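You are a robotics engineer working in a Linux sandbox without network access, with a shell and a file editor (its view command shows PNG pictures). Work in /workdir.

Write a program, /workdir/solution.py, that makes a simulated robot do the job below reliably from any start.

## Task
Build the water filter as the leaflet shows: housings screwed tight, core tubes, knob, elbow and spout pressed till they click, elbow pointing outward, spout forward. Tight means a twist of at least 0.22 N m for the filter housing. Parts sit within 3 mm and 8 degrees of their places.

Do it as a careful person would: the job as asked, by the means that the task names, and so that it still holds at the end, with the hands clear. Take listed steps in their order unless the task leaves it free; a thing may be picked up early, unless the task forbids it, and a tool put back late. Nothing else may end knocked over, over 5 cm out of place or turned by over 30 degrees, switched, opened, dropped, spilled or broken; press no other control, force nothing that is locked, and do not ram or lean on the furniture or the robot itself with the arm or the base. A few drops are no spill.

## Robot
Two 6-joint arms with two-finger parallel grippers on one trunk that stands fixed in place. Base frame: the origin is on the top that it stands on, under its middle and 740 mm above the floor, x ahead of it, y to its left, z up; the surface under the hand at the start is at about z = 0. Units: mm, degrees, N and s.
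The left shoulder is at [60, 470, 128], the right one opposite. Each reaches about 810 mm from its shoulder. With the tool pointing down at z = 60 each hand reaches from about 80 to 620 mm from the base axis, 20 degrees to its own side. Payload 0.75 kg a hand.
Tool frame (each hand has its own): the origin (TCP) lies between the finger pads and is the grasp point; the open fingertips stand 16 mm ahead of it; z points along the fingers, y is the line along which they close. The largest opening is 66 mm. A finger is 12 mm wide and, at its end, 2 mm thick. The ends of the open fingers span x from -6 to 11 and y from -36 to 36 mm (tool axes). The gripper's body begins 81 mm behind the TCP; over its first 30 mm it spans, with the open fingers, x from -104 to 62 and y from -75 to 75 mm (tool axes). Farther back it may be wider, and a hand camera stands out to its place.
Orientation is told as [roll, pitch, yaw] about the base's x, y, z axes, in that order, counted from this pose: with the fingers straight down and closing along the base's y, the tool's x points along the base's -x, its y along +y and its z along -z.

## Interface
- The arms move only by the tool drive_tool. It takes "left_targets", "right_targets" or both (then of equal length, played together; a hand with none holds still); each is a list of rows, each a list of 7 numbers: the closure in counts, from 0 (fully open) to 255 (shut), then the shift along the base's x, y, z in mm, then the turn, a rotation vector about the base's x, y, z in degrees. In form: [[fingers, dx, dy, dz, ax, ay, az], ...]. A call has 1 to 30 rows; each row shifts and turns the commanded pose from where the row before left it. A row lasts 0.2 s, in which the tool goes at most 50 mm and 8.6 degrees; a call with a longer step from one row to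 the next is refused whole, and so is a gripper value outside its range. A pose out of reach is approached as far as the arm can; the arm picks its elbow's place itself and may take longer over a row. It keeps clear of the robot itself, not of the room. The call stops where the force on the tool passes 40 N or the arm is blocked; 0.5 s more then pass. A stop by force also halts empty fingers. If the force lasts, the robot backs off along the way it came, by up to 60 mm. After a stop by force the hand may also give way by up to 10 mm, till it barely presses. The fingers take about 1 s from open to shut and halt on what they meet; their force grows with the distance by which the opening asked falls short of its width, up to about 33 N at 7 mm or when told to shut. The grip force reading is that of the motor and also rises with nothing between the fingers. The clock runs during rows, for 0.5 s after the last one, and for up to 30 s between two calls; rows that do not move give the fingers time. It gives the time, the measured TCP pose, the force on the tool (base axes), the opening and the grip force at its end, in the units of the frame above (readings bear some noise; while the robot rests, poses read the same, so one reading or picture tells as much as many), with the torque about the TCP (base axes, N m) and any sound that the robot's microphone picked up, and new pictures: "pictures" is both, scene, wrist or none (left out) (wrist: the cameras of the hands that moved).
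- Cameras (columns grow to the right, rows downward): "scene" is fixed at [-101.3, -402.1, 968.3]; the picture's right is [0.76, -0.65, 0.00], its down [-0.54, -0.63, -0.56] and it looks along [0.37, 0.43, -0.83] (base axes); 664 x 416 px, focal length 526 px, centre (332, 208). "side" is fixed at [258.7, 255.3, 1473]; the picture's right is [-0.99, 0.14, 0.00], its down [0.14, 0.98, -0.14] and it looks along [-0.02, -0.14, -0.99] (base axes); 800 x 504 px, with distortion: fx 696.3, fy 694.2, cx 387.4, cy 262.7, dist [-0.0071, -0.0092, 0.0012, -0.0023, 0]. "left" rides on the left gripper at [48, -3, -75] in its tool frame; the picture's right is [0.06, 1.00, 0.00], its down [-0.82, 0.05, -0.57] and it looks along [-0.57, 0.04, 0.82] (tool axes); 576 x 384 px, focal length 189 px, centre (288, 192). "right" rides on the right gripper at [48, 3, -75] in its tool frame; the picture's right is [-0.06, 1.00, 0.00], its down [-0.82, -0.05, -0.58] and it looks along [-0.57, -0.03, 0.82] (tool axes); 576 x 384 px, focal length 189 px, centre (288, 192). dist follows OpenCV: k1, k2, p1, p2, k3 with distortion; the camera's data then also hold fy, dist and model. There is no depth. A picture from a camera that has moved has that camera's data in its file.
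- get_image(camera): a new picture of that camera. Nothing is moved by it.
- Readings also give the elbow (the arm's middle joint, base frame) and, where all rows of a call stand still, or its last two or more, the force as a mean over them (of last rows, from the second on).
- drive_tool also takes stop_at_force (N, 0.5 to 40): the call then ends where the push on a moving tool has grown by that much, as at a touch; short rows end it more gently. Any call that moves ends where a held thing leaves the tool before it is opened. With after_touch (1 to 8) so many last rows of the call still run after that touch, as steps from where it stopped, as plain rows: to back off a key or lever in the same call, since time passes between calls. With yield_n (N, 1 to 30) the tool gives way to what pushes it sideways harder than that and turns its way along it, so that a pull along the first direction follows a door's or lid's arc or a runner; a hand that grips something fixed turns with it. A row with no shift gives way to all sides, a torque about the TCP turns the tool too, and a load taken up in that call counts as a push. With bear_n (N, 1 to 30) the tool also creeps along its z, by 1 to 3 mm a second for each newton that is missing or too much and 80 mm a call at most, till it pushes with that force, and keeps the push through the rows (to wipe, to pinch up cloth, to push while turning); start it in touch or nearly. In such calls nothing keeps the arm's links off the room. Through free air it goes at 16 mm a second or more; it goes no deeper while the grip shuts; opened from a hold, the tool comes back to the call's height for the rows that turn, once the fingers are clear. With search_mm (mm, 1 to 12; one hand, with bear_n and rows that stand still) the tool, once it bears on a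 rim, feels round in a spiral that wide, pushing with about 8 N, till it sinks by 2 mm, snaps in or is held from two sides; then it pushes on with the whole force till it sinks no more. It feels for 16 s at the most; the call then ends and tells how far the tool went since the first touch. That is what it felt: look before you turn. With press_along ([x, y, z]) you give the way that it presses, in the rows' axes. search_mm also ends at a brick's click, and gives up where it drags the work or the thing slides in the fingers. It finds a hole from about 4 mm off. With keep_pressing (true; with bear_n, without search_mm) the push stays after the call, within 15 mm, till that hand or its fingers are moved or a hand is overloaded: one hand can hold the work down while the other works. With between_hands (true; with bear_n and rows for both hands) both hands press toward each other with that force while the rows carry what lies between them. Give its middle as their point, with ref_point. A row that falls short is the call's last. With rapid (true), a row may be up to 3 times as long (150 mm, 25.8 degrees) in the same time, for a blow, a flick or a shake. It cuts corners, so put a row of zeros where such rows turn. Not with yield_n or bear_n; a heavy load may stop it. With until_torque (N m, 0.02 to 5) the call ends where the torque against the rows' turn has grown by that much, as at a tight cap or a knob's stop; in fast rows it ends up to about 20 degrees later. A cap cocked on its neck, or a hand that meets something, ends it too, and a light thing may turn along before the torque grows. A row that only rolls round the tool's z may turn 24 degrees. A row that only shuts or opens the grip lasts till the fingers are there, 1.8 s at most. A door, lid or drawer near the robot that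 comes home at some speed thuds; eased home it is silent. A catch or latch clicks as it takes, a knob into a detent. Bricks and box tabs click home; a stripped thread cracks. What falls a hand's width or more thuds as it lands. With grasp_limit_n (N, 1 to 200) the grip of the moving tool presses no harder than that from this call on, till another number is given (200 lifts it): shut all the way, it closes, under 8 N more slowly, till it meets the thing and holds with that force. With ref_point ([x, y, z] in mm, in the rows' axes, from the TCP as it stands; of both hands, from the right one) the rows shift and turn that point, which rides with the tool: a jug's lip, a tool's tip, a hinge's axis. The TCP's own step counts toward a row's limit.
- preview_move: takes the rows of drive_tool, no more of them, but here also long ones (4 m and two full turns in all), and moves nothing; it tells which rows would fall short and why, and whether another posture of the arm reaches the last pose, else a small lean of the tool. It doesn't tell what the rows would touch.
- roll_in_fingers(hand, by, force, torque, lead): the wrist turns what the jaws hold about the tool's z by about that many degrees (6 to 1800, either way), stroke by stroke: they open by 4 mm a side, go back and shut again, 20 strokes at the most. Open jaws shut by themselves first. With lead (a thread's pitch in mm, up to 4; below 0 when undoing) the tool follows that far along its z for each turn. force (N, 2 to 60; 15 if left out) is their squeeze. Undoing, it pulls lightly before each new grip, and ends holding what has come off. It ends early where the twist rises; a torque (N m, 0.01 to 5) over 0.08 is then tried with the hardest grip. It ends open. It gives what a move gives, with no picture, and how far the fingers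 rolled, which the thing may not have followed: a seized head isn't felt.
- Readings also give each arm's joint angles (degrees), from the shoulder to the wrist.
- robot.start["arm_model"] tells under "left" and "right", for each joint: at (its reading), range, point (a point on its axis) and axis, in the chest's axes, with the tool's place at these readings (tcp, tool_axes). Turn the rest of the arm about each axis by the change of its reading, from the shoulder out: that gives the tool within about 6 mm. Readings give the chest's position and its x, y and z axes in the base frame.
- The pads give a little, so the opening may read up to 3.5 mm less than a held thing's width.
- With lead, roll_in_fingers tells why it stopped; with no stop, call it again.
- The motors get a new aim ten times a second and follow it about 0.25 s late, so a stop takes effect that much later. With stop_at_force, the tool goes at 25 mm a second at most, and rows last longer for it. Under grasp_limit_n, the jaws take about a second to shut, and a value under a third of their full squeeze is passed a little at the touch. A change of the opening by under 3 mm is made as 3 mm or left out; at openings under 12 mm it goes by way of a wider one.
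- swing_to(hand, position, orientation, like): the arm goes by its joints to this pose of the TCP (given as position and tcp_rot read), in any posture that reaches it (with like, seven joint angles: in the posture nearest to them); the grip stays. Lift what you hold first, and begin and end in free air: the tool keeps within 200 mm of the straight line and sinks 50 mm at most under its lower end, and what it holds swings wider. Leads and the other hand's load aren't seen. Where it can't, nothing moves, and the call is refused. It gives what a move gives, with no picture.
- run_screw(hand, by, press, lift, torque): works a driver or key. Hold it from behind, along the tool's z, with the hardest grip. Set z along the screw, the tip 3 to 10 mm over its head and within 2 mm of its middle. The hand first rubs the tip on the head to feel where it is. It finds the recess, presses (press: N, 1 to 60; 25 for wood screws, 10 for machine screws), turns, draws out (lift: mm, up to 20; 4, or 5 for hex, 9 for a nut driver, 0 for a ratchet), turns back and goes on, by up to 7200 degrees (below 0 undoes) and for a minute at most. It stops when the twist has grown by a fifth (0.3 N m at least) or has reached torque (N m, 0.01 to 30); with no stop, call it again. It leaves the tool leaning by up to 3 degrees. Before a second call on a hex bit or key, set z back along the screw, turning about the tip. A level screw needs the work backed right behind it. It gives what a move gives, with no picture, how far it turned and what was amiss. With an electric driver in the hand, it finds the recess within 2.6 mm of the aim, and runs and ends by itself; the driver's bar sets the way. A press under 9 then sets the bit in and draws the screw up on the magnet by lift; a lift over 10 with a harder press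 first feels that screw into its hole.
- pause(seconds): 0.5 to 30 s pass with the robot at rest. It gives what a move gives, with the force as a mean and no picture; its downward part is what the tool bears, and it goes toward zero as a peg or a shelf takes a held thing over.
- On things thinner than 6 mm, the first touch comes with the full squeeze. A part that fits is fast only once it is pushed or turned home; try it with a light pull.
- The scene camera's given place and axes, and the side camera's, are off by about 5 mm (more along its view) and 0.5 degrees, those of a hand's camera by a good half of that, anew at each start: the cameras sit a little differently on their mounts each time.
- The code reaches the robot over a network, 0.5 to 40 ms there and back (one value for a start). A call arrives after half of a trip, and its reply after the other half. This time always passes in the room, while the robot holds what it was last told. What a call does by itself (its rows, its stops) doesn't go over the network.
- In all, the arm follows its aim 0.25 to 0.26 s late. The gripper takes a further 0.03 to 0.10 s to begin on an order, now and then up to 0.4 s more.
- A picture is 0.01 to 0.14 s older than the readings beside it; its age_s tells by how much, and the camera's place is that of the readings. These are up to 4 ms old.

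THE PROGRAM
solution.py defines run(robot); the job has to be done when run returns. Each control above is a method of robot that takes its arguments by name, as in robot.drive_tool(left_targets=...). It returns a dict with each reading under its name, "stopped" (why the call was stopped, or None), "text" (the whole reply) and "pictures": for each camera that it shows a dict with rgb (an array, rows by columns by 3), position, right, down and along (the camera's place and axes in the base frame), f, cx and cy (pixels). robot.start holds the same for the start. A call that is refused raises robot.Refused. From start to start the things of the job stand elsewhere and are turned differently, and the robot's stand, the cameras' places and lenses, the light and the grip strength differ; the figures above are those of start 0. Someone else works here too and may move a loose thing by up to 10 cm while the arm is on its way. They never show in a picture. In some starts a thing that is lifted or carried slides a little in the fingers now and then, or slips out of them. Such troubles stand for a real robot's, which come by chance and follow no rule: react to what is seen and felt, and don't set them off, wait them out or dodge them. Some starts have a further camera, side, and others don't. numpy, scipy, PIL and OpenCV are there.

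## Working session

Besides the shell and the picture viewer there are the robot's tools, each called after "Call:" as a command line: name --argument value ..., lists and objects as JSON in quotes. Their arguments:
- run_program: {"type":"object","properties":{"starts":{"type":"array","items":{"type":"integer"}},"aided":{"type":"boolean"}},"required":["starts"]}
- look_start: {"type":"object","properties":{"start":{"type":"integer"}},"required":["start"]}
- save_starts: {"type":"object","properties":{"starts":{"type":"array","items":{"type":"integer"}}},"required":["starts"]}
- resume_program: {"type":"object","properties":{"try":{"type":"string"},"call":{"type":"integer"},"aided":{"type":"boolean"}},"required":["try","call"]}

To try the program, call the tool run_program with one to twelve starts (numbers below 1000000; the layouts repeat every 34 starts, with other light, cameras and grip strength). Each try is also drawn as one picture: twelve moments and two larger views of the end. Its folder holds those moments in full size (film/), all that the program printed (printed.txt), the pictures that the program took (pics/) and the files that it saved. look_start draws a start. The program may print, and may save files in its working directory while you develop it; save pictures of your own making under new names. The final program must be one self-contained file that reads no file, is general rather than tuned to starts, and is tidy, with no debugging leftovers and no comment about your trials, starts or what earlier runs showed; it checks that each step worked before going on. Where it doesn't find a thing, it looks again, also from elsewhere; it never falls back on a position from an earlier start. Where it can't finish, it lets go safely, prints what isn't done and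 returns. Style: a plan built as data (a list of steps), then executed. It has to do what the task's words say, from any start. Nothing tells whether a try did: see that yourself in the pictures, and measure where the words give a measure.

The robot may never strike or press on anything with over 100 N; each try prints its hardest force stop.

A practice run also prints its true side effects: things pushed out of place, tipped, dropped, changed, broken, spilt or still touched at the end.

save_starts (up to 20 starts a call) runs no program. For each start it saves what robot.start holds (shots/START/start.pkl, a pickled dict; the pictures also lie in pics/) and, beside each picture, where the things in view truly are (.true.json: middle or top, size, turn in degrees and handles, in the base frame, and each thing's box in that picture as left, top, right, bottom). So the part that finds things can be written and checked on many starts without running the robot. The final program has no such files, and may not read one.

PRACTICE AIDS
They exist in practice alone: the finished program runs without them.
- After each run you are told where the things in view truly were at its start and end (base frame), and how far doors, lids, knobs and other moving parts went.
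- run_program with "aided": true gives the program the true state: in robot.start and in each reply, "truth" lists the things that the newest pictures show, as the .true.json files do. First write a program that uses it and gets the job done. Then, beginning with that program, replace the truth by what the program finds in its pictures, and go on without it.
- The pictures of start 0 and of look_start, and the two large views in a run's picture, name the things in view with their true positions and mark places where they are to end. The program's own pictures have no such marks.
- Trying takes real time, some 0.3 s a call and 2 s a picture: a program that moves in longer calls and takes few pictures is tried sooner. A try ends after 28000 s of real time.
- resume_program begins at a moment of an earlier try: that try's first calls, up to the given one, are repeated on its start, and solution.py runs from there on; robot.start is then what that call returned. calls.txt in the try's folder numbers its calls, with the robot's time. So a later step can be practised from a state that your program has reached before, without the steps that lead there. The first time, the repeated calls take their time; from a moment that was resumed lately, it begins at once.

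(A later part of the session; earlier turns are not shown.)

```bash
cd /workdir && cat src/find.py src/sight.py
```

```text
# ---------------------------------------------------------------- finding things

TABLE_AREA = ((-30.0, -470.0), (720.0, 660.0))
ALL_TURNS, HEIGHTS = range(0, 360, 12), (6.0, 16.0, 29.0, 48.0, 70.0, 116.0)


def tinged(colours):
    """Colours with their hue stressed over their brightness."""
    return 2.2 * colours - 1.2 * colours.mean(-1, keepdims=True)


class Overhead:
    """Plan views of an area, made from several views; at each height the things that end there show sharply."""

    def __init__(self, views, area=TABLE_AREA, step=2.5):
        self.views, self.step, self.layers, self.known = views, step, {}, []
        self.x, self.y = np.meshgrid(*(np.arange(a, b, step) for a, b in zip(*area)), indexing="ij")

    def layer(self, z):
        """Colour and smoothness of the plane at a height, and where it is seen at all."""
        if z not in self.layers:
            points = np.stack([self.x, self.y, z + 0 * self.x], -1).astype(np.float32)
            values, coarseness = [], []
            for view in self.views:
                local = (points - view.eye.astype(np.float32)) @ view.T[:3, :3].astype(np.float32)
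                pixels = view.pixels(local)
                grain = np.einsum("ijk,ijk->ij", local, local) / view.f / max(view.eye[2] - z, 1)
                values.append(cv2.remap(view.textured(), pixels.astype(np.float32), None, cv2.INTER_LINEAR))
                coarseness.append(np.where(view.sees(pixels) & (local[..., 2] > 20) & (grain < 6), grain, np.inf))
            best = np.argsort(coarseness, axis=0)[:5]
            seen = np.isfinite(np.take_along_axis(np.array(coarseness), best, 0))
            ranked = np.sort(np.where(seen[..., None], np.take_along_axis(np.array(values), best[..., None], 0), np.inf), axis=0)
            count = seen.sum(0)[None, ..., None]
            middle = (np.take_along_axis(ranked, np.maximum(count - 1, 0) // 2, 0) + np.take_along_axis(ranked, count // 2, 0))[0] / 2
            self.layers[z] = np.where(count[0] > 0, middle, 1).astype(np.float32), count[0, ..., 0] > 0
        return self.layers[z]

    def under(self, body, margin):
        """Where a body stands, or within a margin of it."""
        covered = np.zeros(self.x.shape, np.uint8)
        for solid in body.solids:
            corners = apply(body.T @ solid.frame, solid.outline(np.zeros(3), 6.0)[0])
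            if corners[:, 2].min() < 60:
                cells = np.rint((corners[:, :2] - (self.x[0, 0], self.y[0, 0])) / self.step).astype(np.int32)
                cv2.fillConvexPoly(covered, cv2.convexHull(cells[:, ::-1].copy()), 1)
        size = 2 * int(margin / self.step) + 1
        return cv2.dilate(covered, cv2.getStructuringElement(cv2.MORPH_ELLIPSE, (size, size))) > 0

    def explain(self, bodies):
        """From now on, take what looks like these bodies in their places for bare table."""
        self.known += [(self.under(body, 6), body.name) for body in bodies]

    def surroundings(self):
        """All wide areas that look unlike the table and are not yet explained."""
        colours = self.unexplained(HEIGHTS[0])[..., :3]
        grey = np.maximum(colours.mean(-1), 0.05)
        odd = ((grey < 0.62) | (np.ptp(colours, axis=-1) > 0.22 * grey)).astype(np.uint8)
        disc = cv2.getStructuringElement(cv2.MORPH_ELLIPSE, (int(75 / self.step) | 1,) * 2)
        return cv2.morphologyEx(cv2.blur(255 * odd, (int(30 / self.step),) * 2) // 150, cv2.MORPH_OPEN, disc)

    def explain_surroundings(self):
        """From now on, pass over the surroundings."""
        disc = cv2.getStructuringElement(cv2.MORPH_ELLIPSE, (int(36 / self.step) | 1,) * 2)
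        self.known.append((cv2.dilate(self.surroundings(), disc) > 0, "surroundings"))

    def unexplained(self, z):
        image = self.layer(z)[0].copy()
        hue = image[..., :3] / np.maximum(image[..., :3].mean(-1, keepdims=True), 0.05)
        for covered, name in self.known:
            if name == "rack":
                covered = covered & (np.linalg.norm(hue - np.divide(WOOD, np.mean(WOOD)), axis=-1) < 0.27)
            elif name == "base":
                covered = covered & (np.ptp(hue, axis=-1) < 0.6)
            image[covered] = 1
        return image


class Surroundings:
    """What lies round the work, such as trays and bins: a low obstacle of unknown shape."""

    T, centre, reach, height = np.eye(4), np.zeros(3), 2000.0, 45.0

    def __init__(self, overhead):
        self.corner, self.step = np.array([overhead.x[0, 0], overhead.y[0, 0]]), overhead.step
        self.distance = cv2.distanceTransform(1 - overhead.surroundings(), cv2.DIST_L2, 3) * overhead.step

    def gap(self, points, within=None):
        cells = np.clip(np.rint((points[:, :2] - self.corner) / self.step).astype(int), 0, np.array(self.distance.shape) - 1)
        return np.hypot(self.distance[cells[:, 0], cells[:, 1]], np.maximum(points[:, 2] - self.height, 0))


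def overlap(part, other):
    """Whether two parts would take up much the same room."""
    return np.mean(other.gap(apply(part.T, part_spheres(part)[:, :3])) < 1.5) > 0.2 or (
        part.kind is other.kind and np.linalg.norm(apply(part.T, part.centre) - apply(other.T, other.centre)) < 0.6 * part.reach)


def stencil(body, step):
    """A body's plan view with a margin of table: colours, weights, and the usual height of what shows."""
    half = int((np.hypot(*apply(body.T, body.centre)[:2]) + body.reach + 12) / step)
    x, y = np.meshgrid(*[(np.arange(-2 * half - 1, 2 * half + 1) + 0.5) * step / 2] * 2, indexing="ij")
    rays = np.c_[x.ravel(), y.ravel(), np.full(x.size, -5000.0)]
    depth, colours, who = cast([body], np.array([0, 0, 5000.0]), rays / np.linalg.norm(rays, axis=1, keepdims=True))
    size = (2 * half + 1,) * 2
    covered = (who == 0).reshape(x.shape).astype(np.float32)
    shade = 1 - 0.5 * (1 - covered) * cv2.GaussianBlur(covered, (0, 0), 10 / step)
    colours = cv2.GaussianBlur(colours.reshape(*x.shape, 3).astype(np.float32) * shade[..., None], (0, 0), 3 / step)
    inside = cv2.resize(covered, size, interpolation=cv2.INTER_AREA)
    weights = cv2.dilate(inside, cv2.getStructuringElement(cv2.MORPH_ELLIPSE, (11, 11) if is_shiny(body.solids[0]) else (7, 7)))
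    return cv2.resize(colours, size, interpolation=cv2.INTER_AREA), weights / weights.sum(), np.percentile(5000 - depth[who == 0], 60)


def candidates(overhead, body, turns, count):
    """The likeliest poses of a body that rests on a top as its own pose says, each with its likeness."""
    colours, weights, height = stencil(body, overhead.step)
    half, image = len(weights) // 2, overhead.unexplained(min(HEIGHTS, key=lambda z: abs(z - height)))
    if is_shiny(body.solids[0]):
        image, colours = image[..., 3:], np.maximum(4 * cv2.GaussianBlur(colours, (0, 0), 1.4)[..., :1] - 3, 0.7)
    else:
        image, colours = tinged(image[..., :3]), tinged(colours)
    usual = np.tensordot(weights, colours, 2)
    energy = np.sum(weights[..., None] * (colours - usual) ** 2)
    powers = np.dstack([image, np.sum(image ** 2, axis=-1)])
    best, yaws = np.full(overhead.x.shape, -np.inf), np.zeros(overhead.x.shape)
    for yaw in turns:
        turning = cv2.getRotationMatrix2D((half, half), yaw, 1)
        pattern = cv2.warpAffine(np.dstack([weights[..., None] * (colours - usual), weights]), turning, weights.shape)
        means = cv2.filter2D(powers, -1, pattern[..., -1] / pattern[..., -1].sum())
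        shared = sum(cv2.filter2D(image[..., c], -1, pattern[..., c]) for c in range(len(usual)))
        scatter = means[..., -1] + np.sum(0.3 * (means[..., :-1] - usual) ** 2 - means[..., :-1] ** 2, axis=-1)
        likeness = 2 * shared / (energy + scatter)
        yaws[likeness > best], best = yaw, np.maximum(best, likeness)
    found = []
    for _ in range(count):
        k = np.unravel_index(best.argmax(), best.shape)
        found.append((best[k], at(overhead.x[k], overhead.y[k]) @ spun(yaws[k]) @ body.T))
        best[np.hypot(overhead.x - overhead.x[k], overhead.y - overhead.y[k]) < max(0.5 * body.reach, 12)] = -np.inf
    return found


def sweep(views, body, others, poses):
    """Of many poses near the body's own, the one whose edges the views bear out best."""
    sets = [Edges(view.blurred(1.2), body, others, 4, stride=1.5) for view in views]
    support = [sum(len(edges) * edges.support(some) for edges in sets) for some in np.array_split(poses, len(poses) // 1000 + 1)]
    return poses[np.concatenate(support).argmax()]


def spread(T, xs, ys, yaws=(0,)):
    """A pose shifted over a grid, and turned about its own upright."""
    turned = [pose(turn(EZ, yaw) @ T[:3, :3], T[:3, 3]) for yaw in yaws]
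    shifts = np.zeros((len(xs) * len(ys), 1, 4, 4))
    shifts[:, 0, :2, 3] = list(itertools.product(xs, ys))
    return (shifts + turned).reshape(-1, 4, 4)


def nearest_views(views, body, count):
    """The views that show a body largest."""
    middle, ranked = apply(body.T, body.centre), []
    around = middle + 0.6 * body.reach * np.vstack([np.zeros(3), np.eye(3), -np.eye(3)])
    for view in views:
        share = np.mean(view.sees(view.project(around)))
        if share > 0.5 and (middle - view.eye) @ view.T[:3, 2] > 20:
            ranked.append((np.linalg.norm(middle - view.eye) / view.f / share ** 2, len(ranked), view))
    return [view for _, _, view in sorted(ranked)[:count]]


def hue_miss(views, body, others):
    """How far the hue that the views show on a body is from its own."""
    misses = []
    for view in views:
        middle = apply(body.T, body.centre)
        steps = np.linspace(-1, 1, 15) * view.f * body.reach / np.linalg.norm(middle - view.eye)
        pixels = view.project(middle) + np.array(list(itertools.product(steps, steps)))
        pixels = pixels[view.sees(pixels)]
        _, expected, who = cast([body, *others], view.eye, view.rays(pixels))
        seen, expected = view.colours(pixels[who == 0]) + 0.15, expected[who == 0] + 0.15
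        misses += list(np.linalg.norm(seen / seen.mean(1, keepdims=True) - expected / expected.mean(1, keepdims=True), axis=1))
    return np.median(misses) if misses else 1.0


def examine(views, body, others, prior=(4, 4, 0.7, 0.3, 0.3, 6), widths=(4, 2.5, 2), hue=0.25):
    """Fit a guessed pose to the views that show it best. Returns how well they bear it out (0 to 1), and the pose."""
    views = nearest_views(views, body, 4) if len(views) > 1 else views
    T, agreed, count = fit(views, body, others, prior, widths=widths, slack=1.3)
    return agreed / (count + 12) * np.clip(2 - hue_miss(views, body.moved(T), others) / hue, 0, 1), T


# ---------------------------------------------------------------- the cameras

FINGER_OUTLINE = np.array([(21.1, 29.8, -48), (8.3, 0.5, 16.8), (-1.4, 0, 15.3), (-27.2, 7.1, -56)])


def finger_outline(width, side):
    """Corners of one finger's silhouette, in the tool frame."""
    return (FINGER_OUTLINE + (0, width / 2, 0)) * (1, side, 1)


def table_colour(views):
    """The usual colour of the work top in some views of one camera."""
    x, y = np.meshgrid(np.arange(60, 480, 12.0), np.arange(-400, 400, 12.0))
    points, samples = np.c_[x.ravel(), y.ravel(), 0 * x.ravel()], []
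    for view in views:
        pixels = view.project(points)
        samples.append(view.colours(pixels[view.sees(pixels)]) * view.white)
    samples = np.vstack(samples)
    plain = (samples.min(1) > 0.6 * samples.max(1)) & (samples.mean(1) > 40)
    return np.percentile(samples[plain], 45, axis=0) if plain.sum() > 20 else views[0].white


def hide_fingers(view, tool, width):
    for side in (1, -1):
        corners = view.project(apply(tool, finger_outline(width, side)))
        border = view.middle[0] + 400 * side
        polygon = np.vstack([(border, corners[0, 1] - 25), corners, (corners[3, 0], 500), (border, 500)]).astype(np.int32)
        cv2.fillPoly(view.usable, [polygon], 0)
        cv2.polylines(view.usable, [polygon], True, 0, 5)


def hide_bodies(view, bodies):
    h, w = view.usable.shape
    u, v = np.meshgrid(np.arange(4, w, 8.0), np.arange(4, h, 8.0))
    covered = (cast(bodies, view.eye, view.rays(np.c_[u.ravel(), v.ravel()]))[2] >= 0).reshape(u.shape).astype(np.uint8)
    view.usable[cv2.resize(cv2.dilate(covered, np.ones((3, 3))), (w, h), interpolation=cv2.INTER_NEAREST) > 0] = 0


def fit_mount(views, mount, width):
    """A hand camera's true pose in its tool frame, from the outline of the fingers. Returns it and how sure it is."""
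    view = copy.copy(views[0])
    view.image, view.T = np.median([v.image for v in views], axis=0), mount
    points, ways = [], []
    for side in (1, -1):
        corners = finger_outline(width, side)
        for a, b, shares in zip(corners, corners[1:], ((0.15, 0.93, 16), (0.25, 0.75, 4), (0.06, 0.9, 16))):
            points.append(a + np.linspace(*shares)[:, None] * (b - a))
            ways += [side * unit(b - a)] * shares[2]
    points, x = np.vstack(points), np.zeros(6)
    for reach in (16, 10, 5, 3, 2):
        view.T = nudged(mount, x)
        pixels = view.project(points)
        along = view.project(points + 0.2 * np.array(ways)) - pixels
        normal = np.c_[-along[:, 1], along[:, 0]] / np.linalg.norm(along, axis=1, keepdims=True)
        shifts = np.arange(-reach, reach + 0.1, 0.5)
        grey = {d: view.colours(pixels + (shifts[:, None, None] + d) * normal).mean(-1) for d in (-2, -1, 1, 2)}
        shift, height = peaks((grey[1] - grey[-1]) * (grey[-2] < 0.45 * grey[2]), shifts)
        found = pixels + shift[:, None] * normal
        x, information = solve(lambda y: np.sum((view.pixels(apply(inv(nudged(mount, y)), points)) - found) * normal, axis=1),
                               2.0 * (height > 0.12), x, (3, 3, 3, 0.3, 0.3, 0.3), 0.3 * reach)
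    trace("mount", x, np.mean(height > 0.12))  # dbg
    return nudged(mount, x)


def locate(view, body, others, reach):
    """A body's pose as one hand camera sees it, when the camera's aim may be off by reach pixels."""
    coarse = view.blurred(1.2)
    edges, shifts = Edges(coarse, body, others, 5, stride=2), np.arange(-reach, reach + 1, 3) / view.f
    turns = Rotation.from_rotvec([(a, b, roll) for a in shifts for b in shifts for roll in np.radians((-6, -3, 0, 3, 6))]).as_matrix()
    poses = view.T @ np.array([pose(R) for R in turns]) @ inv(view.T) @ body.T
    best = body.moved(poses[edges.support(poses).argmax()])
    return fit([view], best, others, (20, 20, 20, 8, 8, 8), widths=(6, 4, 3, 2, 1.5, 1.5))


def calibrate(arms, base, sightings):
    """Fit the joints' offsets and the base's place to sightings of it: (arm, joint readings, base's pose in the camera)."""
    def place(x):
        return nudged(base.T, np.array([x[0], x[1], 0, 0, 0, x[2]]))

    def misses(x):
        offsets = dict(zip(arms, x[3:].reshape(-1, 6)))
        return np.concatenate([difference(arm.kin.forward(q + offsets[arm]) @ arm.mount @ seen, place(x), (0, 0, BASE_TOP))
                               / (1, 1, 1, 0.35, 0.35, 0.3) for arm, q, seen in sightings])

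    x = np.r_[0, 0, 0, np.concatenate([arm.offset for arm in arms])]
    for scale in (30, 8, 3, 3):
        x, _ = solve(misses, 1.0, x, [12, 12, 3] + [2, 0.8, 0.8, 4, 2.5, 4] * len(arms), scale)
    for arm, offset in zip(arms, x[3:].reshape(-1, 6)):
        arm.offset = offset
    trace("calibrated", len(sightings), x, misses(x).reshape(-1, 6).std(0))  # dbg
    return place(x)
```

```bash
cd /workdir && cat src/arm.py src/view.py
```

```text
# ---------------------------------------------------------------- the arms

PAD_X, FINGERTIP, FULL_OPENING, TOUCH = 3.0, 16.0, 66.0, 6.0
STIFFNESS = np.array([90.0, 165.0, 180.0, 22.0, 55.0, 12.0])
JITTER = np.array([0.08, 0.1, 0.1, 0.12, 0.12, 0.12])
LOWEST, HIGHEST = np.array([-170, -98, 24, -110, 12, -166]), np.array([170, 66, 170, 110, 121, 166])


class Interrupted(Exception):
    """The robot ended a move early."""


def hand_spheres(opening):
    """Spheres (x, y, z, radius) in the tool frame that cover the fingers and then the hand."""
    finger = []
    for z in (15.0, 10.0, 3.0, -6.0, -18.0, -33.0, -50.0, -68.0):
        back = min(FINGERTIP - z, 66) / 66
        radius = 1.0 + 4.0 * back
        for x in np.linspace(-0.5 - 21 * back, 7.4 + 12 * back, 3):
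            finger += [(x, opening / 2 + y, z, radius) for y in (radius + 5 * back ** 2, 1 + 25 * back)]
    finger = np.array(finger)
    bar = [(x, y, -92, 23) for x in (-8, 8) for y in (-60, -40, -20, 0, 20, 40, 60)]
    rest = [(54, 0, -83, 25), (-92, 0, -120, 36), (-55, 0, -125, 22), (0, 0, -130, 42), (0, 0, -165, 42), (0, 0, -200, 45)]
    return np.vstack([finger, finger * (1, -1, 1, 1), bar, rest])


def reading(reply, hand):
    return pose(Rotation.from_euler("xyz", reply[hand + "_tcp_rot"], degrees=True).as_matrix() @ TOOL_DOWN,
                reply[hand + "_position"])


class Arm:
    """Moves one soft arm to true poses: it allows for the joints' offsets, sag and friction, and learns the latter."""

    def __init__(self, robot, hand):
        self.robot, self.hand, self.reply = robot, hand, robot.start
        self.kin = Kinematics(robot.start, hand)
        self.side = np.sign(self.kin.shoulder[1])
        self.offset, self.learnt = np.zeros(6), {1: np.zeros(6), -1: np.zeros(6)}
        self.aim = reading(robot.start, hand)
        self.mount = inv(self.aim) @ camera_pose(robot.start["pictures"][hand])
        self.closure, self.heard, self.shunned = 0.0, "", []
        self.part, self.grip, self.pinch, self.carried = None, None, None, None

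    @property
    def q(self):
        return self.kin.inverse(reading(self.reply, self.hand)) + self.offset

    @property
    def T(self):
        return self.kin.forward(self.q)

    @property
    def width(self):
        return self.reply[self.hand + "_width"]

    def within(self, q, slack=0.0):
        """The nearest joint pose that is inside the ranges."""
        return np.clip(q, LOWEST + self.offset - slack, HIGHEST + self.offset + slack)

    def allows(self, q, slack=0.0):
        return np.all(q == self.within(q, slack), axis=-1)

    def body(self):
        """The moving links, as they stand."""
        q = self.q
        T, points, _ = self.kin.chain(q)
        knee = self.kin.shoulder + turn(EZ, q[0]) @ turn(EY, q[1]) @ EZ * 300
        solids = [rod(points[0], knee, 25, BLACK), rod(knee, points[2], 42, BLACK), rod(points[2], points[3], 34, BLACK),
                  Tube(44, -235, -111, BLACK, 0, T), Box((-30, -80, -111), (64, 80, -50), BLACK, T),
                  Box((-125, -28, -150), (-30, 28, -88), BLACK, T), Box((-14, -50, -50), (18, 50, 18), BLACK, T)]
        return Body(self.hand + " arm", solids, np.eye(4))

    def lag(self, q, way):
        """How far each joint's command has to lead to move it that way (+1 or -1), or to hold it (0)."""
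        lever = self.kin.upper * np.sin(np.radians(q[1] + self.kin.crank)) + self.kin.fore * np.sin(np.radians(q[1] + q[2]))
        up = np.array([0.11, 0.6 - 0.0018 * lever, 0.1, 0.21, 0.17, 0.18]) + self.learnt[1]
        down = np.array([-0.11, -0.45 - 0.0041 * lever, -0.75, -0.21, -0.3, -0.18]) + self.learnt[-1]
        return (up + down) / 2 + way * (up - down) / 2

    def learn(self, way, before):
        """Correct the friction bands from where a free move came to rest."""
        q = self.q
        lag = self.kin.inverse(self.aim) + self.offset - q
        moved = way * (q - before) > 0.15
        beyond = np.maximum(lag - self.lag(q, 1), 0) + np.minimum(lag - self.lag(q, -1), 0)
        error = np.clip(np.where(moved, lag - self.lag(q, way), beyond), -1.5, 1.5)
        gain = np.where(np.abs(error) > 0.4, 0.7, 0.35)
        for edge in (1, -1):
            share = np.where(np.where(moved, way, np.sign(beyond)) == edge, 1.0, 0.4)
            self.learnt[edge] = np.clip(self.learnt[edge] + error * gain * share, -1.2, 1.2)

    def note(self, reply):
        self.reply = reply
        self.heard += "".join(line for line in reply["text"].split("\n") if line.startswith("heard"))
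        told = [l for l in reply["text"].split("\n") if not l.startswith(("left", "right", "chest", "t:", "stops so", "picture"))]  # dbg
        if told: trace("TOLD", *told)  # dbg
        if "commanded pose is now the measured one" in reply["text"]:
            self.aim = reading(reply, self.hand)
        return reply

    def drive(self, rows, **options):
        reply = self.robot.drive_tool(**{self.hand + "_targets": rows}, **options)
        for row in rows:
            self.aim = nudged(self.aim, np.array(row[1:]))
        return self.note(reply)

    def play(self, commands, picture=False, still=0):
        """Send joint commands as rows, and then some rows that stand still."""
        rows, aim = [], self.aim
        for q in commands:
            T = self.kin.forward(self.within(q, 4) - self.offset)
            step, aim = difference(T, aim), T
            count = int(max(np.linalg.norm(step[:3]) / 48, np.linalg.norm(step[3:]) / 8.4)) + 1
            rows += [[self.closure, *(step / count).tolist()]] * count
        rows += [[self.closure] + [0.0] * 6] * still
        for first in range(0, len(rows), 30):
            some = rows[first:first + 30]
            shown = "wrist" if picture and first + 30 >= len(rows) else "none"
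            reply = self.drive(some, pictures=shown)
            if reply["stopped"]:
                raise Interrupted(reply["stopped"])
            if "out of reach" in reply["text"]:
                self.aim = self.kin.forward(self.q - self.offset + self.lag(self.q, 0))
                raise Interrupted("a pose was out of reach")

    def reaches(self, path):
        """Whether the robot would let the arm pass through some joint poses."""
        poses = [self.aim] + [self.kin.forward(q - self.offset) for q in path[::-len(path) // 30][::-1]]
        rows = [[self.closure, *difference(B, A).tolist()] for A, B in zip(poses, poses[1:])]
        return "fall short" not in self.robot.preview_move(**{self.hand + "_targets": rows})["text"]

    def swing(self, T):
        """Go by the joints to a pose as it is read."""
        angles = Rotation.from_matrix(T[:3, :3] @ TOOL_DOWN).as_euler("xyz", degrees=True)
        reply = self.robot.swing_to(hand=self.hand, position=T[:3, 3].tolist(), orientation=angles.tolist(),
                                    like=self.reply[self.hand + "_joint angles"])
        self.aim = T
        self.note(reply)

    def resync(self):
        """Command the present aim outright, since rows only add to it and their sum drifts."""
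        before = self.T  # dbg
        with suppress(self.robot.Refused):
            self.swing(self.aim)
        trace("resync", self.hand, difference(self.T, before)[:3], self.learnt[1], self.learnt[-1])  # dbg

    def follow(self, path, picture=False, free=True, start=None):
        """Pass through joint poses, taking up each joint's friction before it has to move or turn back."""
        commands, way = [], np.zeros(6)
        last = turned_at = self.q if start is None else start
        for index, q in enumerate(path):
            change = q - last
            ahead = path[min(index + 2, len(path) - 1)] - last
            new = np.where(np.abs(change) > 0.08, np.sign(change), np.where(np.abs(ahead) > 0.12, np.sign(ahead), way))
            if index == 0 or new[1] != way[1]:
                commands.append(last + self.lag(last, new))
            turned_at = np.where(new != way, last, turned_at)
            commands.append(q + self.lag(q, new))
            last, way = q, new
        self.play(commands, picture, still=int(picture))
        if free:
            self.learn(way, turned_at)

    def line(self, goal, step=20.0, start=None):
        """Joint poses along the straight way to a tool pose."""
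        T = self.T if start is None else start
        change = difference(goal, T)
        count = int(max(np.linalg.norm(change[:3]) / step, np.linalg.norm(change[3:]) / 7)) + 1
        return [self.kin.inverse(nudged(T, change * k / count)) for k in range(1, count + 1)]

    def nudge(self, goal, point, tolerance, free=True):
        """One small step toward a tool pose, with the joints that bring a point of the tool there most surely."""
        q, T = self.q, self.T
        J = np.radians(self.kin.jacobian(q))
        J = np.vstack([J[:3] + np.cross(J[3:].T, T[:3, :3] @ point).T, np.degrees(J[3:])]) / tolerance[:, None]
        wanted, options = difference(goal, T, point) / tolerance, []
        for chosen in itertools.product((0, 1), repeat=6):
            A = J * chosen
            change = np.linalg.solve(A.T @ A + 0.05 * np.eye(6), A.T @ wanted)
            options.append((np.sum((A @ change - wanted) ** 2) + 0.6 * np.sum((A * JITTER) ** 2) + 1e3 * (not any(chosen)), change))
        change = min(options, key=lambda option: option[0])[1]
        way = np.sign(change) * (np.abs(change) > 1e-6)
        self.play([q + self.lag(q, way), q + change + self.lag(q, way)])
        if free:
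            self.learn(way, q)

    def settle(self, goal, point=(0, 0, 0), across=0.6, height=1.5, lean=0.8, tries=5):
        """Nudge until a point of the tool is where the goal has it. Returns the distance that is left."""
        tolerance = np.array([across, across, height, lean, lean, 2 * lean])
        for attempt in range(tries + 1):
            error = difference(goal, self.T, point)
            trace("settle", attempt, error)  # dbg
            scaled = error / tolerance / (1 + 0.15 * attempt)
            if attempt == tries or max(np.hypot(*scaled[:2]), np.abs(scaled[2:]).max()) < 1:
                return np.linalg.norm(error[:3])
            self.nudge(goal, point, tolerance)

    def sink(self, goal, point):
        """Go down toward a tool pose in small steps, each from where the last one ended, so that no force builds up.
        Returns how far above the goal a point of the tool has come to rest."""
        above, stalls, lead = difference(self.T, goal, point)[2], 0, 0.0
        while above > 0.8 and stalls < (2 if self.reply[self.hand + "_contact_force"][2] > TOUCH else 5):
            self.nudge(at(0, 0, max(above - 3, -0.3) - lead) @ goal, point, np.array([0.6, 0.6, 0.8, 0.8, 0.8, 1.6]), free=False)
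            before, above = above, difference(self.T, goal, point)[2]
            stalls = stalls + 1 if before - above < 0.6 else 0
            lead = lead + 1.5 if stalls else max(lead - (before - above), 0)
            trace("sink", difference(self.T, goal, point), self.reply[self.hand + "_contact_force"])  # dbg
        return above

    def push(self, goal, force, point=(0, 0, 0), rows=4):
        """Lean toward a tool pose and beyond it, so that a point of the tool would press there with a force (N, base axes)."""
        start, q = self.q, self.kin.inverse(goal)
        torque = self.kin.jacobian(q).T @ np.r_[force, np.cross(goal[:3, :3] @ point, force)] / 1000
        change = q + np.degrees(torque / STIFFNESS) - start
        lead = self.lag(q, np.clip(change / 0.3, -1, 1))
        now = self.kin.inverse(self.aim) + self.offset - lead - start
        done = np.clip(now @ change / max(change @ change, 1e-6), 0, 1)
        self.play([start + lead + change * share for share in np.linspace(done, 1, rows + 1)], still=1)

    def relax(self):
        """Let the arm rest where it is, pressing on nothing."""
        self.play([self.q + self.lag(self.q, 0)])

    def open_to(self, opening):
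        """Set the opening for the rows to come."""
        self.closure = float(np.clip(255 * (1 - opening / FULL_OPENING), 0, 255))

    def fingers(self, opening, picture=False):
        self.open_to(opening)
        self.play([], picture, still=2)

    def rub(self, point, reach):
        """Zigzag a point of the tool over a patch with the waist and the wrist, while it goes on pressing."""
        q, middle = self.q, self.kin.inverse(self.aim) + self.offset
        J = np.radians(self.kin.jacobian(q))
        levers = np.linalg.norm((J[:3] + np.cross(J[3:].T, self.T[:3, :3] @ point).T)[:2], axis=0)
        middle[0] = q[0] + self.lag(q, 0)[0]
        commands = np.tile(middle, (int(11 * reach) + 2, 1))
        commands[:-2, 0] += np.linspace(-1, 1, len(commands) - 2) * (reach / levers[0] + 0.15)
        commands[:-2, 4] += np.resize([1, 1, 0, -1, -1, 0], len(commands) - 2) * (reach / max(levers[4], 2) + 0.24 + 0.08 * levers[4])
        self.play(commands)

    def roll(self, degrees, pace, **options):
        """Turn the tool about its own z by so many degrees a row. Returns whether a torque stopped it."""
        count = int(np.ceil(abs(degrees) / pace))
        row = [self.closure, 0.0, 0.0, 0.0, *(self.aim[:3, 2] * degrees / count).tolist()]
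        return bool(self.drive([row] * count, **options)["stopped"])

    def twist(self):
        """The torque with which the tool turns something about its z."""
        return -float(np.dot(self.reply[self.hand + "_wrist_torque"], self.T[:3, 2]))


# ---------------------------------------------------------------- pictures and edge fitting

def camera_pose(picture):
    axes = np.array([picture["right"], picture["down"], picture["along"]], float).T
    return pose(Rotation.from_matrix(axes).as_matrix(), picture["position"])


class View:
    """A picture without distortion, scaled so that the table is (1, 1, 1), with its camera's pose T."""

    def __init__(self, picture, T=None, white=(1.0, 1.0, 1.0)):
        self.f, self.middle = float(picture["f"]), np.array([picture["cx"], picture["cy"]], float) - 0.5
        self.T = camera_pose(picture) if T is None else T
        rgb = np.ascontiguousarray(picture["rgb"])
        if picture.get("dist") is not None:
            lens = np.array([[self.f, 0, self.middle[0]], [0, picture.get("fy", self.f), self.middle[1]], [0, 0, 1]])
            square = lens.copy()
            square[1, 1] = self.f
            rgb = cv2.undistort(rgb, lens, np.array(picture["dist"], float), None, square)
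        self.white = np.array(white, np.float32)
        self.image = cv2.GaussianBlur(rgb.astype(np.float32), (0, 0), 0.6) / self.white
        self.usable = np.zeros(rgb.shape[:2], np.uint8)
        self.usable[2:-2, 2:-2] = 1

    @property
    def eye(self):
        return self.T[:3, 3]

    def balance(self, white):
        self.image, self.white = self.image * (self.white / white).astype(np.float32), np.array(white, np.float32)

    def blurred(self, pixels):
        other = copy.copy(self)
        other.image = cv2.GaussianBlur(self.image, (0, 0), pixels)
        return other

    def textured(self):
        """The picture with a fourth channel, which is 1 where it is smooth and 0.7 where it is not."""
        grey = self.image.mean(-1)
        broad = cv2.GaussianBlur(grey, (0, 0), 2.5)
        detail = np.abs(cv2.GaussianBlur(grey, (0, 0), 0.7) - broad) / np.maximum(broad, 0.5)
        return np.dstack([self.image, 1 - np.minimum(6 * cv2.GaussianBlur(detail, (0, 0), 1.5), 0.3)])

    def pixels(self, local):
        return self.middle + self.f * local[..., :2] / np.maximum(local[..., 2:], 1.0)

    def project(self, points):
        return self.pixels((np.asarray(points, float) - self.eye) @ self.T[:3, :3])

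    def rays(self, pixels):
        d = np.c_[(pixels - self.middle) / self.f, np.ones(len(pixels))] @ self.T[:3, :3].T
        return d / np.linalg.norm(d, axis=1, keepdims=True)

    def on_plane(self, pixels, z):
        d = self.rays(np.atleast_2d(np.asarray(pixels, float)))
        return self.eye + d * ((z - self.eye[2]) / np.minimum(d[:, 2:], -1e-3))

    def sees(self, pixels):
        h, w = self.usable.shape
        u, v = np.rint(np.clip(pixels[..., 0], 0, w - 1)), np.rint(np.clip(pixels[..., 1], 0, h - 1))
        return self.usable[v.astype(int), u.astype(int)] > 0

    def colours(self, pixels):
        flat = np.clip(pixels.reshape(-1, 2), -5, 5000).astype(np.float32)
        grid = np.zeros((-(-max(len(flat), 1) // 1024) * 1024, 2), np.float32)
        grid[:len(flat)] = flat
        out = cv2.remap(self.image, grid.reshape(-1, 1024, 2), None, cv2.INTER_LINEAR, borderMode=cv2.BORDER_REPLICATE)
        return out.reshape(-1, 3)[:len(flat)].reshape(*pixels.shape[:-1], 3)


def peaks(profiles, shifts, preference=1.0):
    """Place and height of the best peak of each column; the rows are half a pixel apart."""
    inner = profiles[1:-1]
    worth = np.minimum(inner, 2.0) * ((inner >= profiles[:-2]) & (inner > profiles[2:])) * preference
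    row, column = worth.argmax(0) + 1, np.arange(profiles.shape[1])
    a, b, c = (profiles[row + k, column] for k in (-1, 0, 1))
    return shifts[row] + 0.25 * np.clip((a - c) / np.minimum(a - 2 * b + c, -1e-6), -1, 1), b * (worth.max(0) > 0)


class Edges:
    """The edges of one body that a view should show, with the change of colour expected across each."""

    def __init__(self, view, body, others=(), spacing=2.5, stride=1.0):
        self.view, self.body, self.stride = view, body, stride
        points, ways, owner = body.outline(view.eye, spacing / view.f)
        world = apply(body.T, points)
        pixels = view.project(world)
        along = view.project(world + 0.2 * ways @ body.T[:3, :3].T) - pixels
        keep = view.sees(pixels) & ((world - view.eye) @ view.T[:3, 2] > 15) & (np.abs(along).sum(1) > 1e-4)
        points, owner, world, pixels, along = points[keep], owner[keep], world[keep], pixels[keep], along[keep]
        normal = np.c_[-along[:, 1], along[:, 0]] / np.linalg.norm(along, axis=1, keepdims=True)
        n, scene = len(points), [body, *others]
        offsets = np.array([-0.1, 0.1, -1.3, 1.3])[:, None, None]
        depth, colour, who = cast(scene, view.eye, view.rays((pixels + offsets * normal).reshape(-1, 2)))
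        depth, colour, who = depth.reshape(4, n), np.minimum(colour, 255 / view.white).reshape(4, n, 3), who.reshape(4, n)
        far = np.linalg.norm(world - view.eye, axis=1)
        radius = np.array([getattr(s, "radius", 0.0) for s in body.solids])[owner]
        slack = 1.0 + 0.004 * far + 1.3 * np.sqrt(0.2 * radius * far / view.f)
        mine = ((np.abs(depth[:2] - far) < slack) & (who[:2] == 0)).any(0) & (depth[:2].min(0) > far - slack)
        fine, change = colour[1] - colour[0], colour[3] - colour[2]
        size = np.linalg.norm(change, axis=1)
        plain = (size > 0.17) & (np.sum(fine * change, axis=1) > 0.4 * size ** 2)
        rim = (who[0] != who[1]) | (np.abs(depth[0] - depth[1]) > 2 * slack + 2)
        shiny, creases = np.array([(is_shiny(solid), solid.creases) for solid in body.solids])[owner].T
        vague = shiny | (rim & (size < 0.4) & (np.ptp(change, axis=1) < 0.12) & (colour[2].min(1) > 0.6))
        size[vague], change[vague] = 0.25, 0.25 / np.sqrt(3)
        normal[vague & (depth[1] < depth[0])] *= -1
        busy = np.isin(who, [index for index, other in enumerate(scene) if other.name == "leaflet" and index]).any(0)
        keep = mine & (vague | plain) & (rim | creases) & ~(shiny & busy)
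        self.points, self.normal, self.owner, self.size = points[keep], normal[keep], owner[keep], size[keep]
        self.change, self.unknown = change[keep] / size[keep, None], vague[keep]
        self.found, self.weight = pixels[keep], np.zeros(keep.sum())

    def __len__(self):
        return len(self.points)

    def strength(self, pixels):
        """How well the picture shows the expected step at these pixels (edges on the last axis but one)."""
        beyond = self.view.colours(pixels + self.stride * self.normal)
        step = beyond - self.view.colours(pixels - self.stride * self.normal)
        signed = np.sum(step * self.change, axis=-1)
        signed -= 0.5 * np.linalg.norm(step - signed[..., None] * self.change, axis=-1)
        if self.unknown.any():
            some = self.unknown
            outside = pixels[..., some, None, :] + self.normal[some, None] * (self.stride + np.array([[1.2], [2.6]]))
            rough = np.linalg.norm(self.view.colours(outside) - beyond[..., some, None, :], axis=-1).max(-1)
            signed[..., some] = np.linalg.norm(step[..., some, :], axis=-1) - 0.02 - rough
        return signed / (0.1 + 0.3 * self.size) * self.view.sees(pixels)

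    def support(self, poses):
        """Share of the edges that the picture shows, for each of several poses of the body."""
        if not len(self):
            return np.zeros(len(poses))
        poses = inv(self.view.T) @ np.asarray(poses)
        local = self.points @ poses[:, :3, :3].transpose(0, 2, 1) + poses[:, None, :3, 3]
        return np.clip(self.strength(self.view.pixels(local)), -0.3, 1).mean(1)

    def match(self, T, width):
        """Look across each edge for its place in the picture, with the body at T."""
        if not len(self):
            return
        pixels = self.view.project(apply(T, self.points))
        shifts = np.arange(-width - 0.5, width + 0.75, 0.5)
        profile = self.strength(pixels + shifts[:, None, None] * self.normal)
        shift, height = peaks(profile, shifts, np.exp(-0.5 * (shifts[1:-1, None] / width) ** 2))
        self.found, self.weight = pixels + shift[:, None] * self.normal, np.clip((height - 0.15) / 0.6, 0, 1)

    def misses(self, T, camera=None):
        """Pixel distance of each matched edge from the model's, with the body at T."""
        relative = inv(self.view.T if camera is None else camera) @ T
        return np.sum((self.view.pixels(apply(relative, self.points)) - self.found) * self.normal, axis=1)

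    def agreement(self, T, slack):
        return float(np.sum(np.minimum(2 * self.weight, 1) * (np.abs(self.misses(T)) < slack)))


def solve(misses, weights, x, prior, scale, rounds=3):
    """Robust Gauss-Newton: make misses(x) small, with x known to within prior of zero."""
    x, known = np.array(x, float), np.diag(1.0 / np.asarray(prior, float) ** 2)
    steps = np.diag(np.minimum(np.asarray(prior, float), 1.0) * 1e-3)
    r = misses(x)
    J = np.array([(misses(x + s) - r) / s.sum() for s in steps]).T
    for _ in range(rounds):
        w = weights / (1 + (r / scale) ** 2) ** 2
        information = (J.T * w) @ J + known
        change = -np.linalg.solve(information, J.T @ (w * r) + known @ x)
        x, r = x + change, r + J @ change
    return x, information


def fit(views, body, others, prior, begin=None, widths=(4, 2.5, 1.5, 1.5), place=None, slack=1.0):
    """Refine a body's pose on the edges in the views. Returns the pose, and the count of edges that agree and in all."""
    place = place or (lambda x: nudged(body.T, x, body.centre))
    x = np.zeros(len(prior)) if begin is None else begin
    for turn_index, width in enumerate(widths):
        if turn_index != len(widths) - 1:
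            sets = [e for e in (Edges(v, body.moved(place(x)), others) for v in views) if len(e)]
        if not sets:
            return body.T, 0.0, 0
        for edges in sets:
            edges.match(place(x), width)
        x, _ = solve(lambda y: np.concatenate([e.misses(place(y)) for e in sets]),
                     np.concatenate([e.weight for e in sets]), x, prior, 0.6 * width, 4)
    return place(x), sum(e.agreement(place(x), slack) for e in sets), sum(len(e) for e in sets)
```

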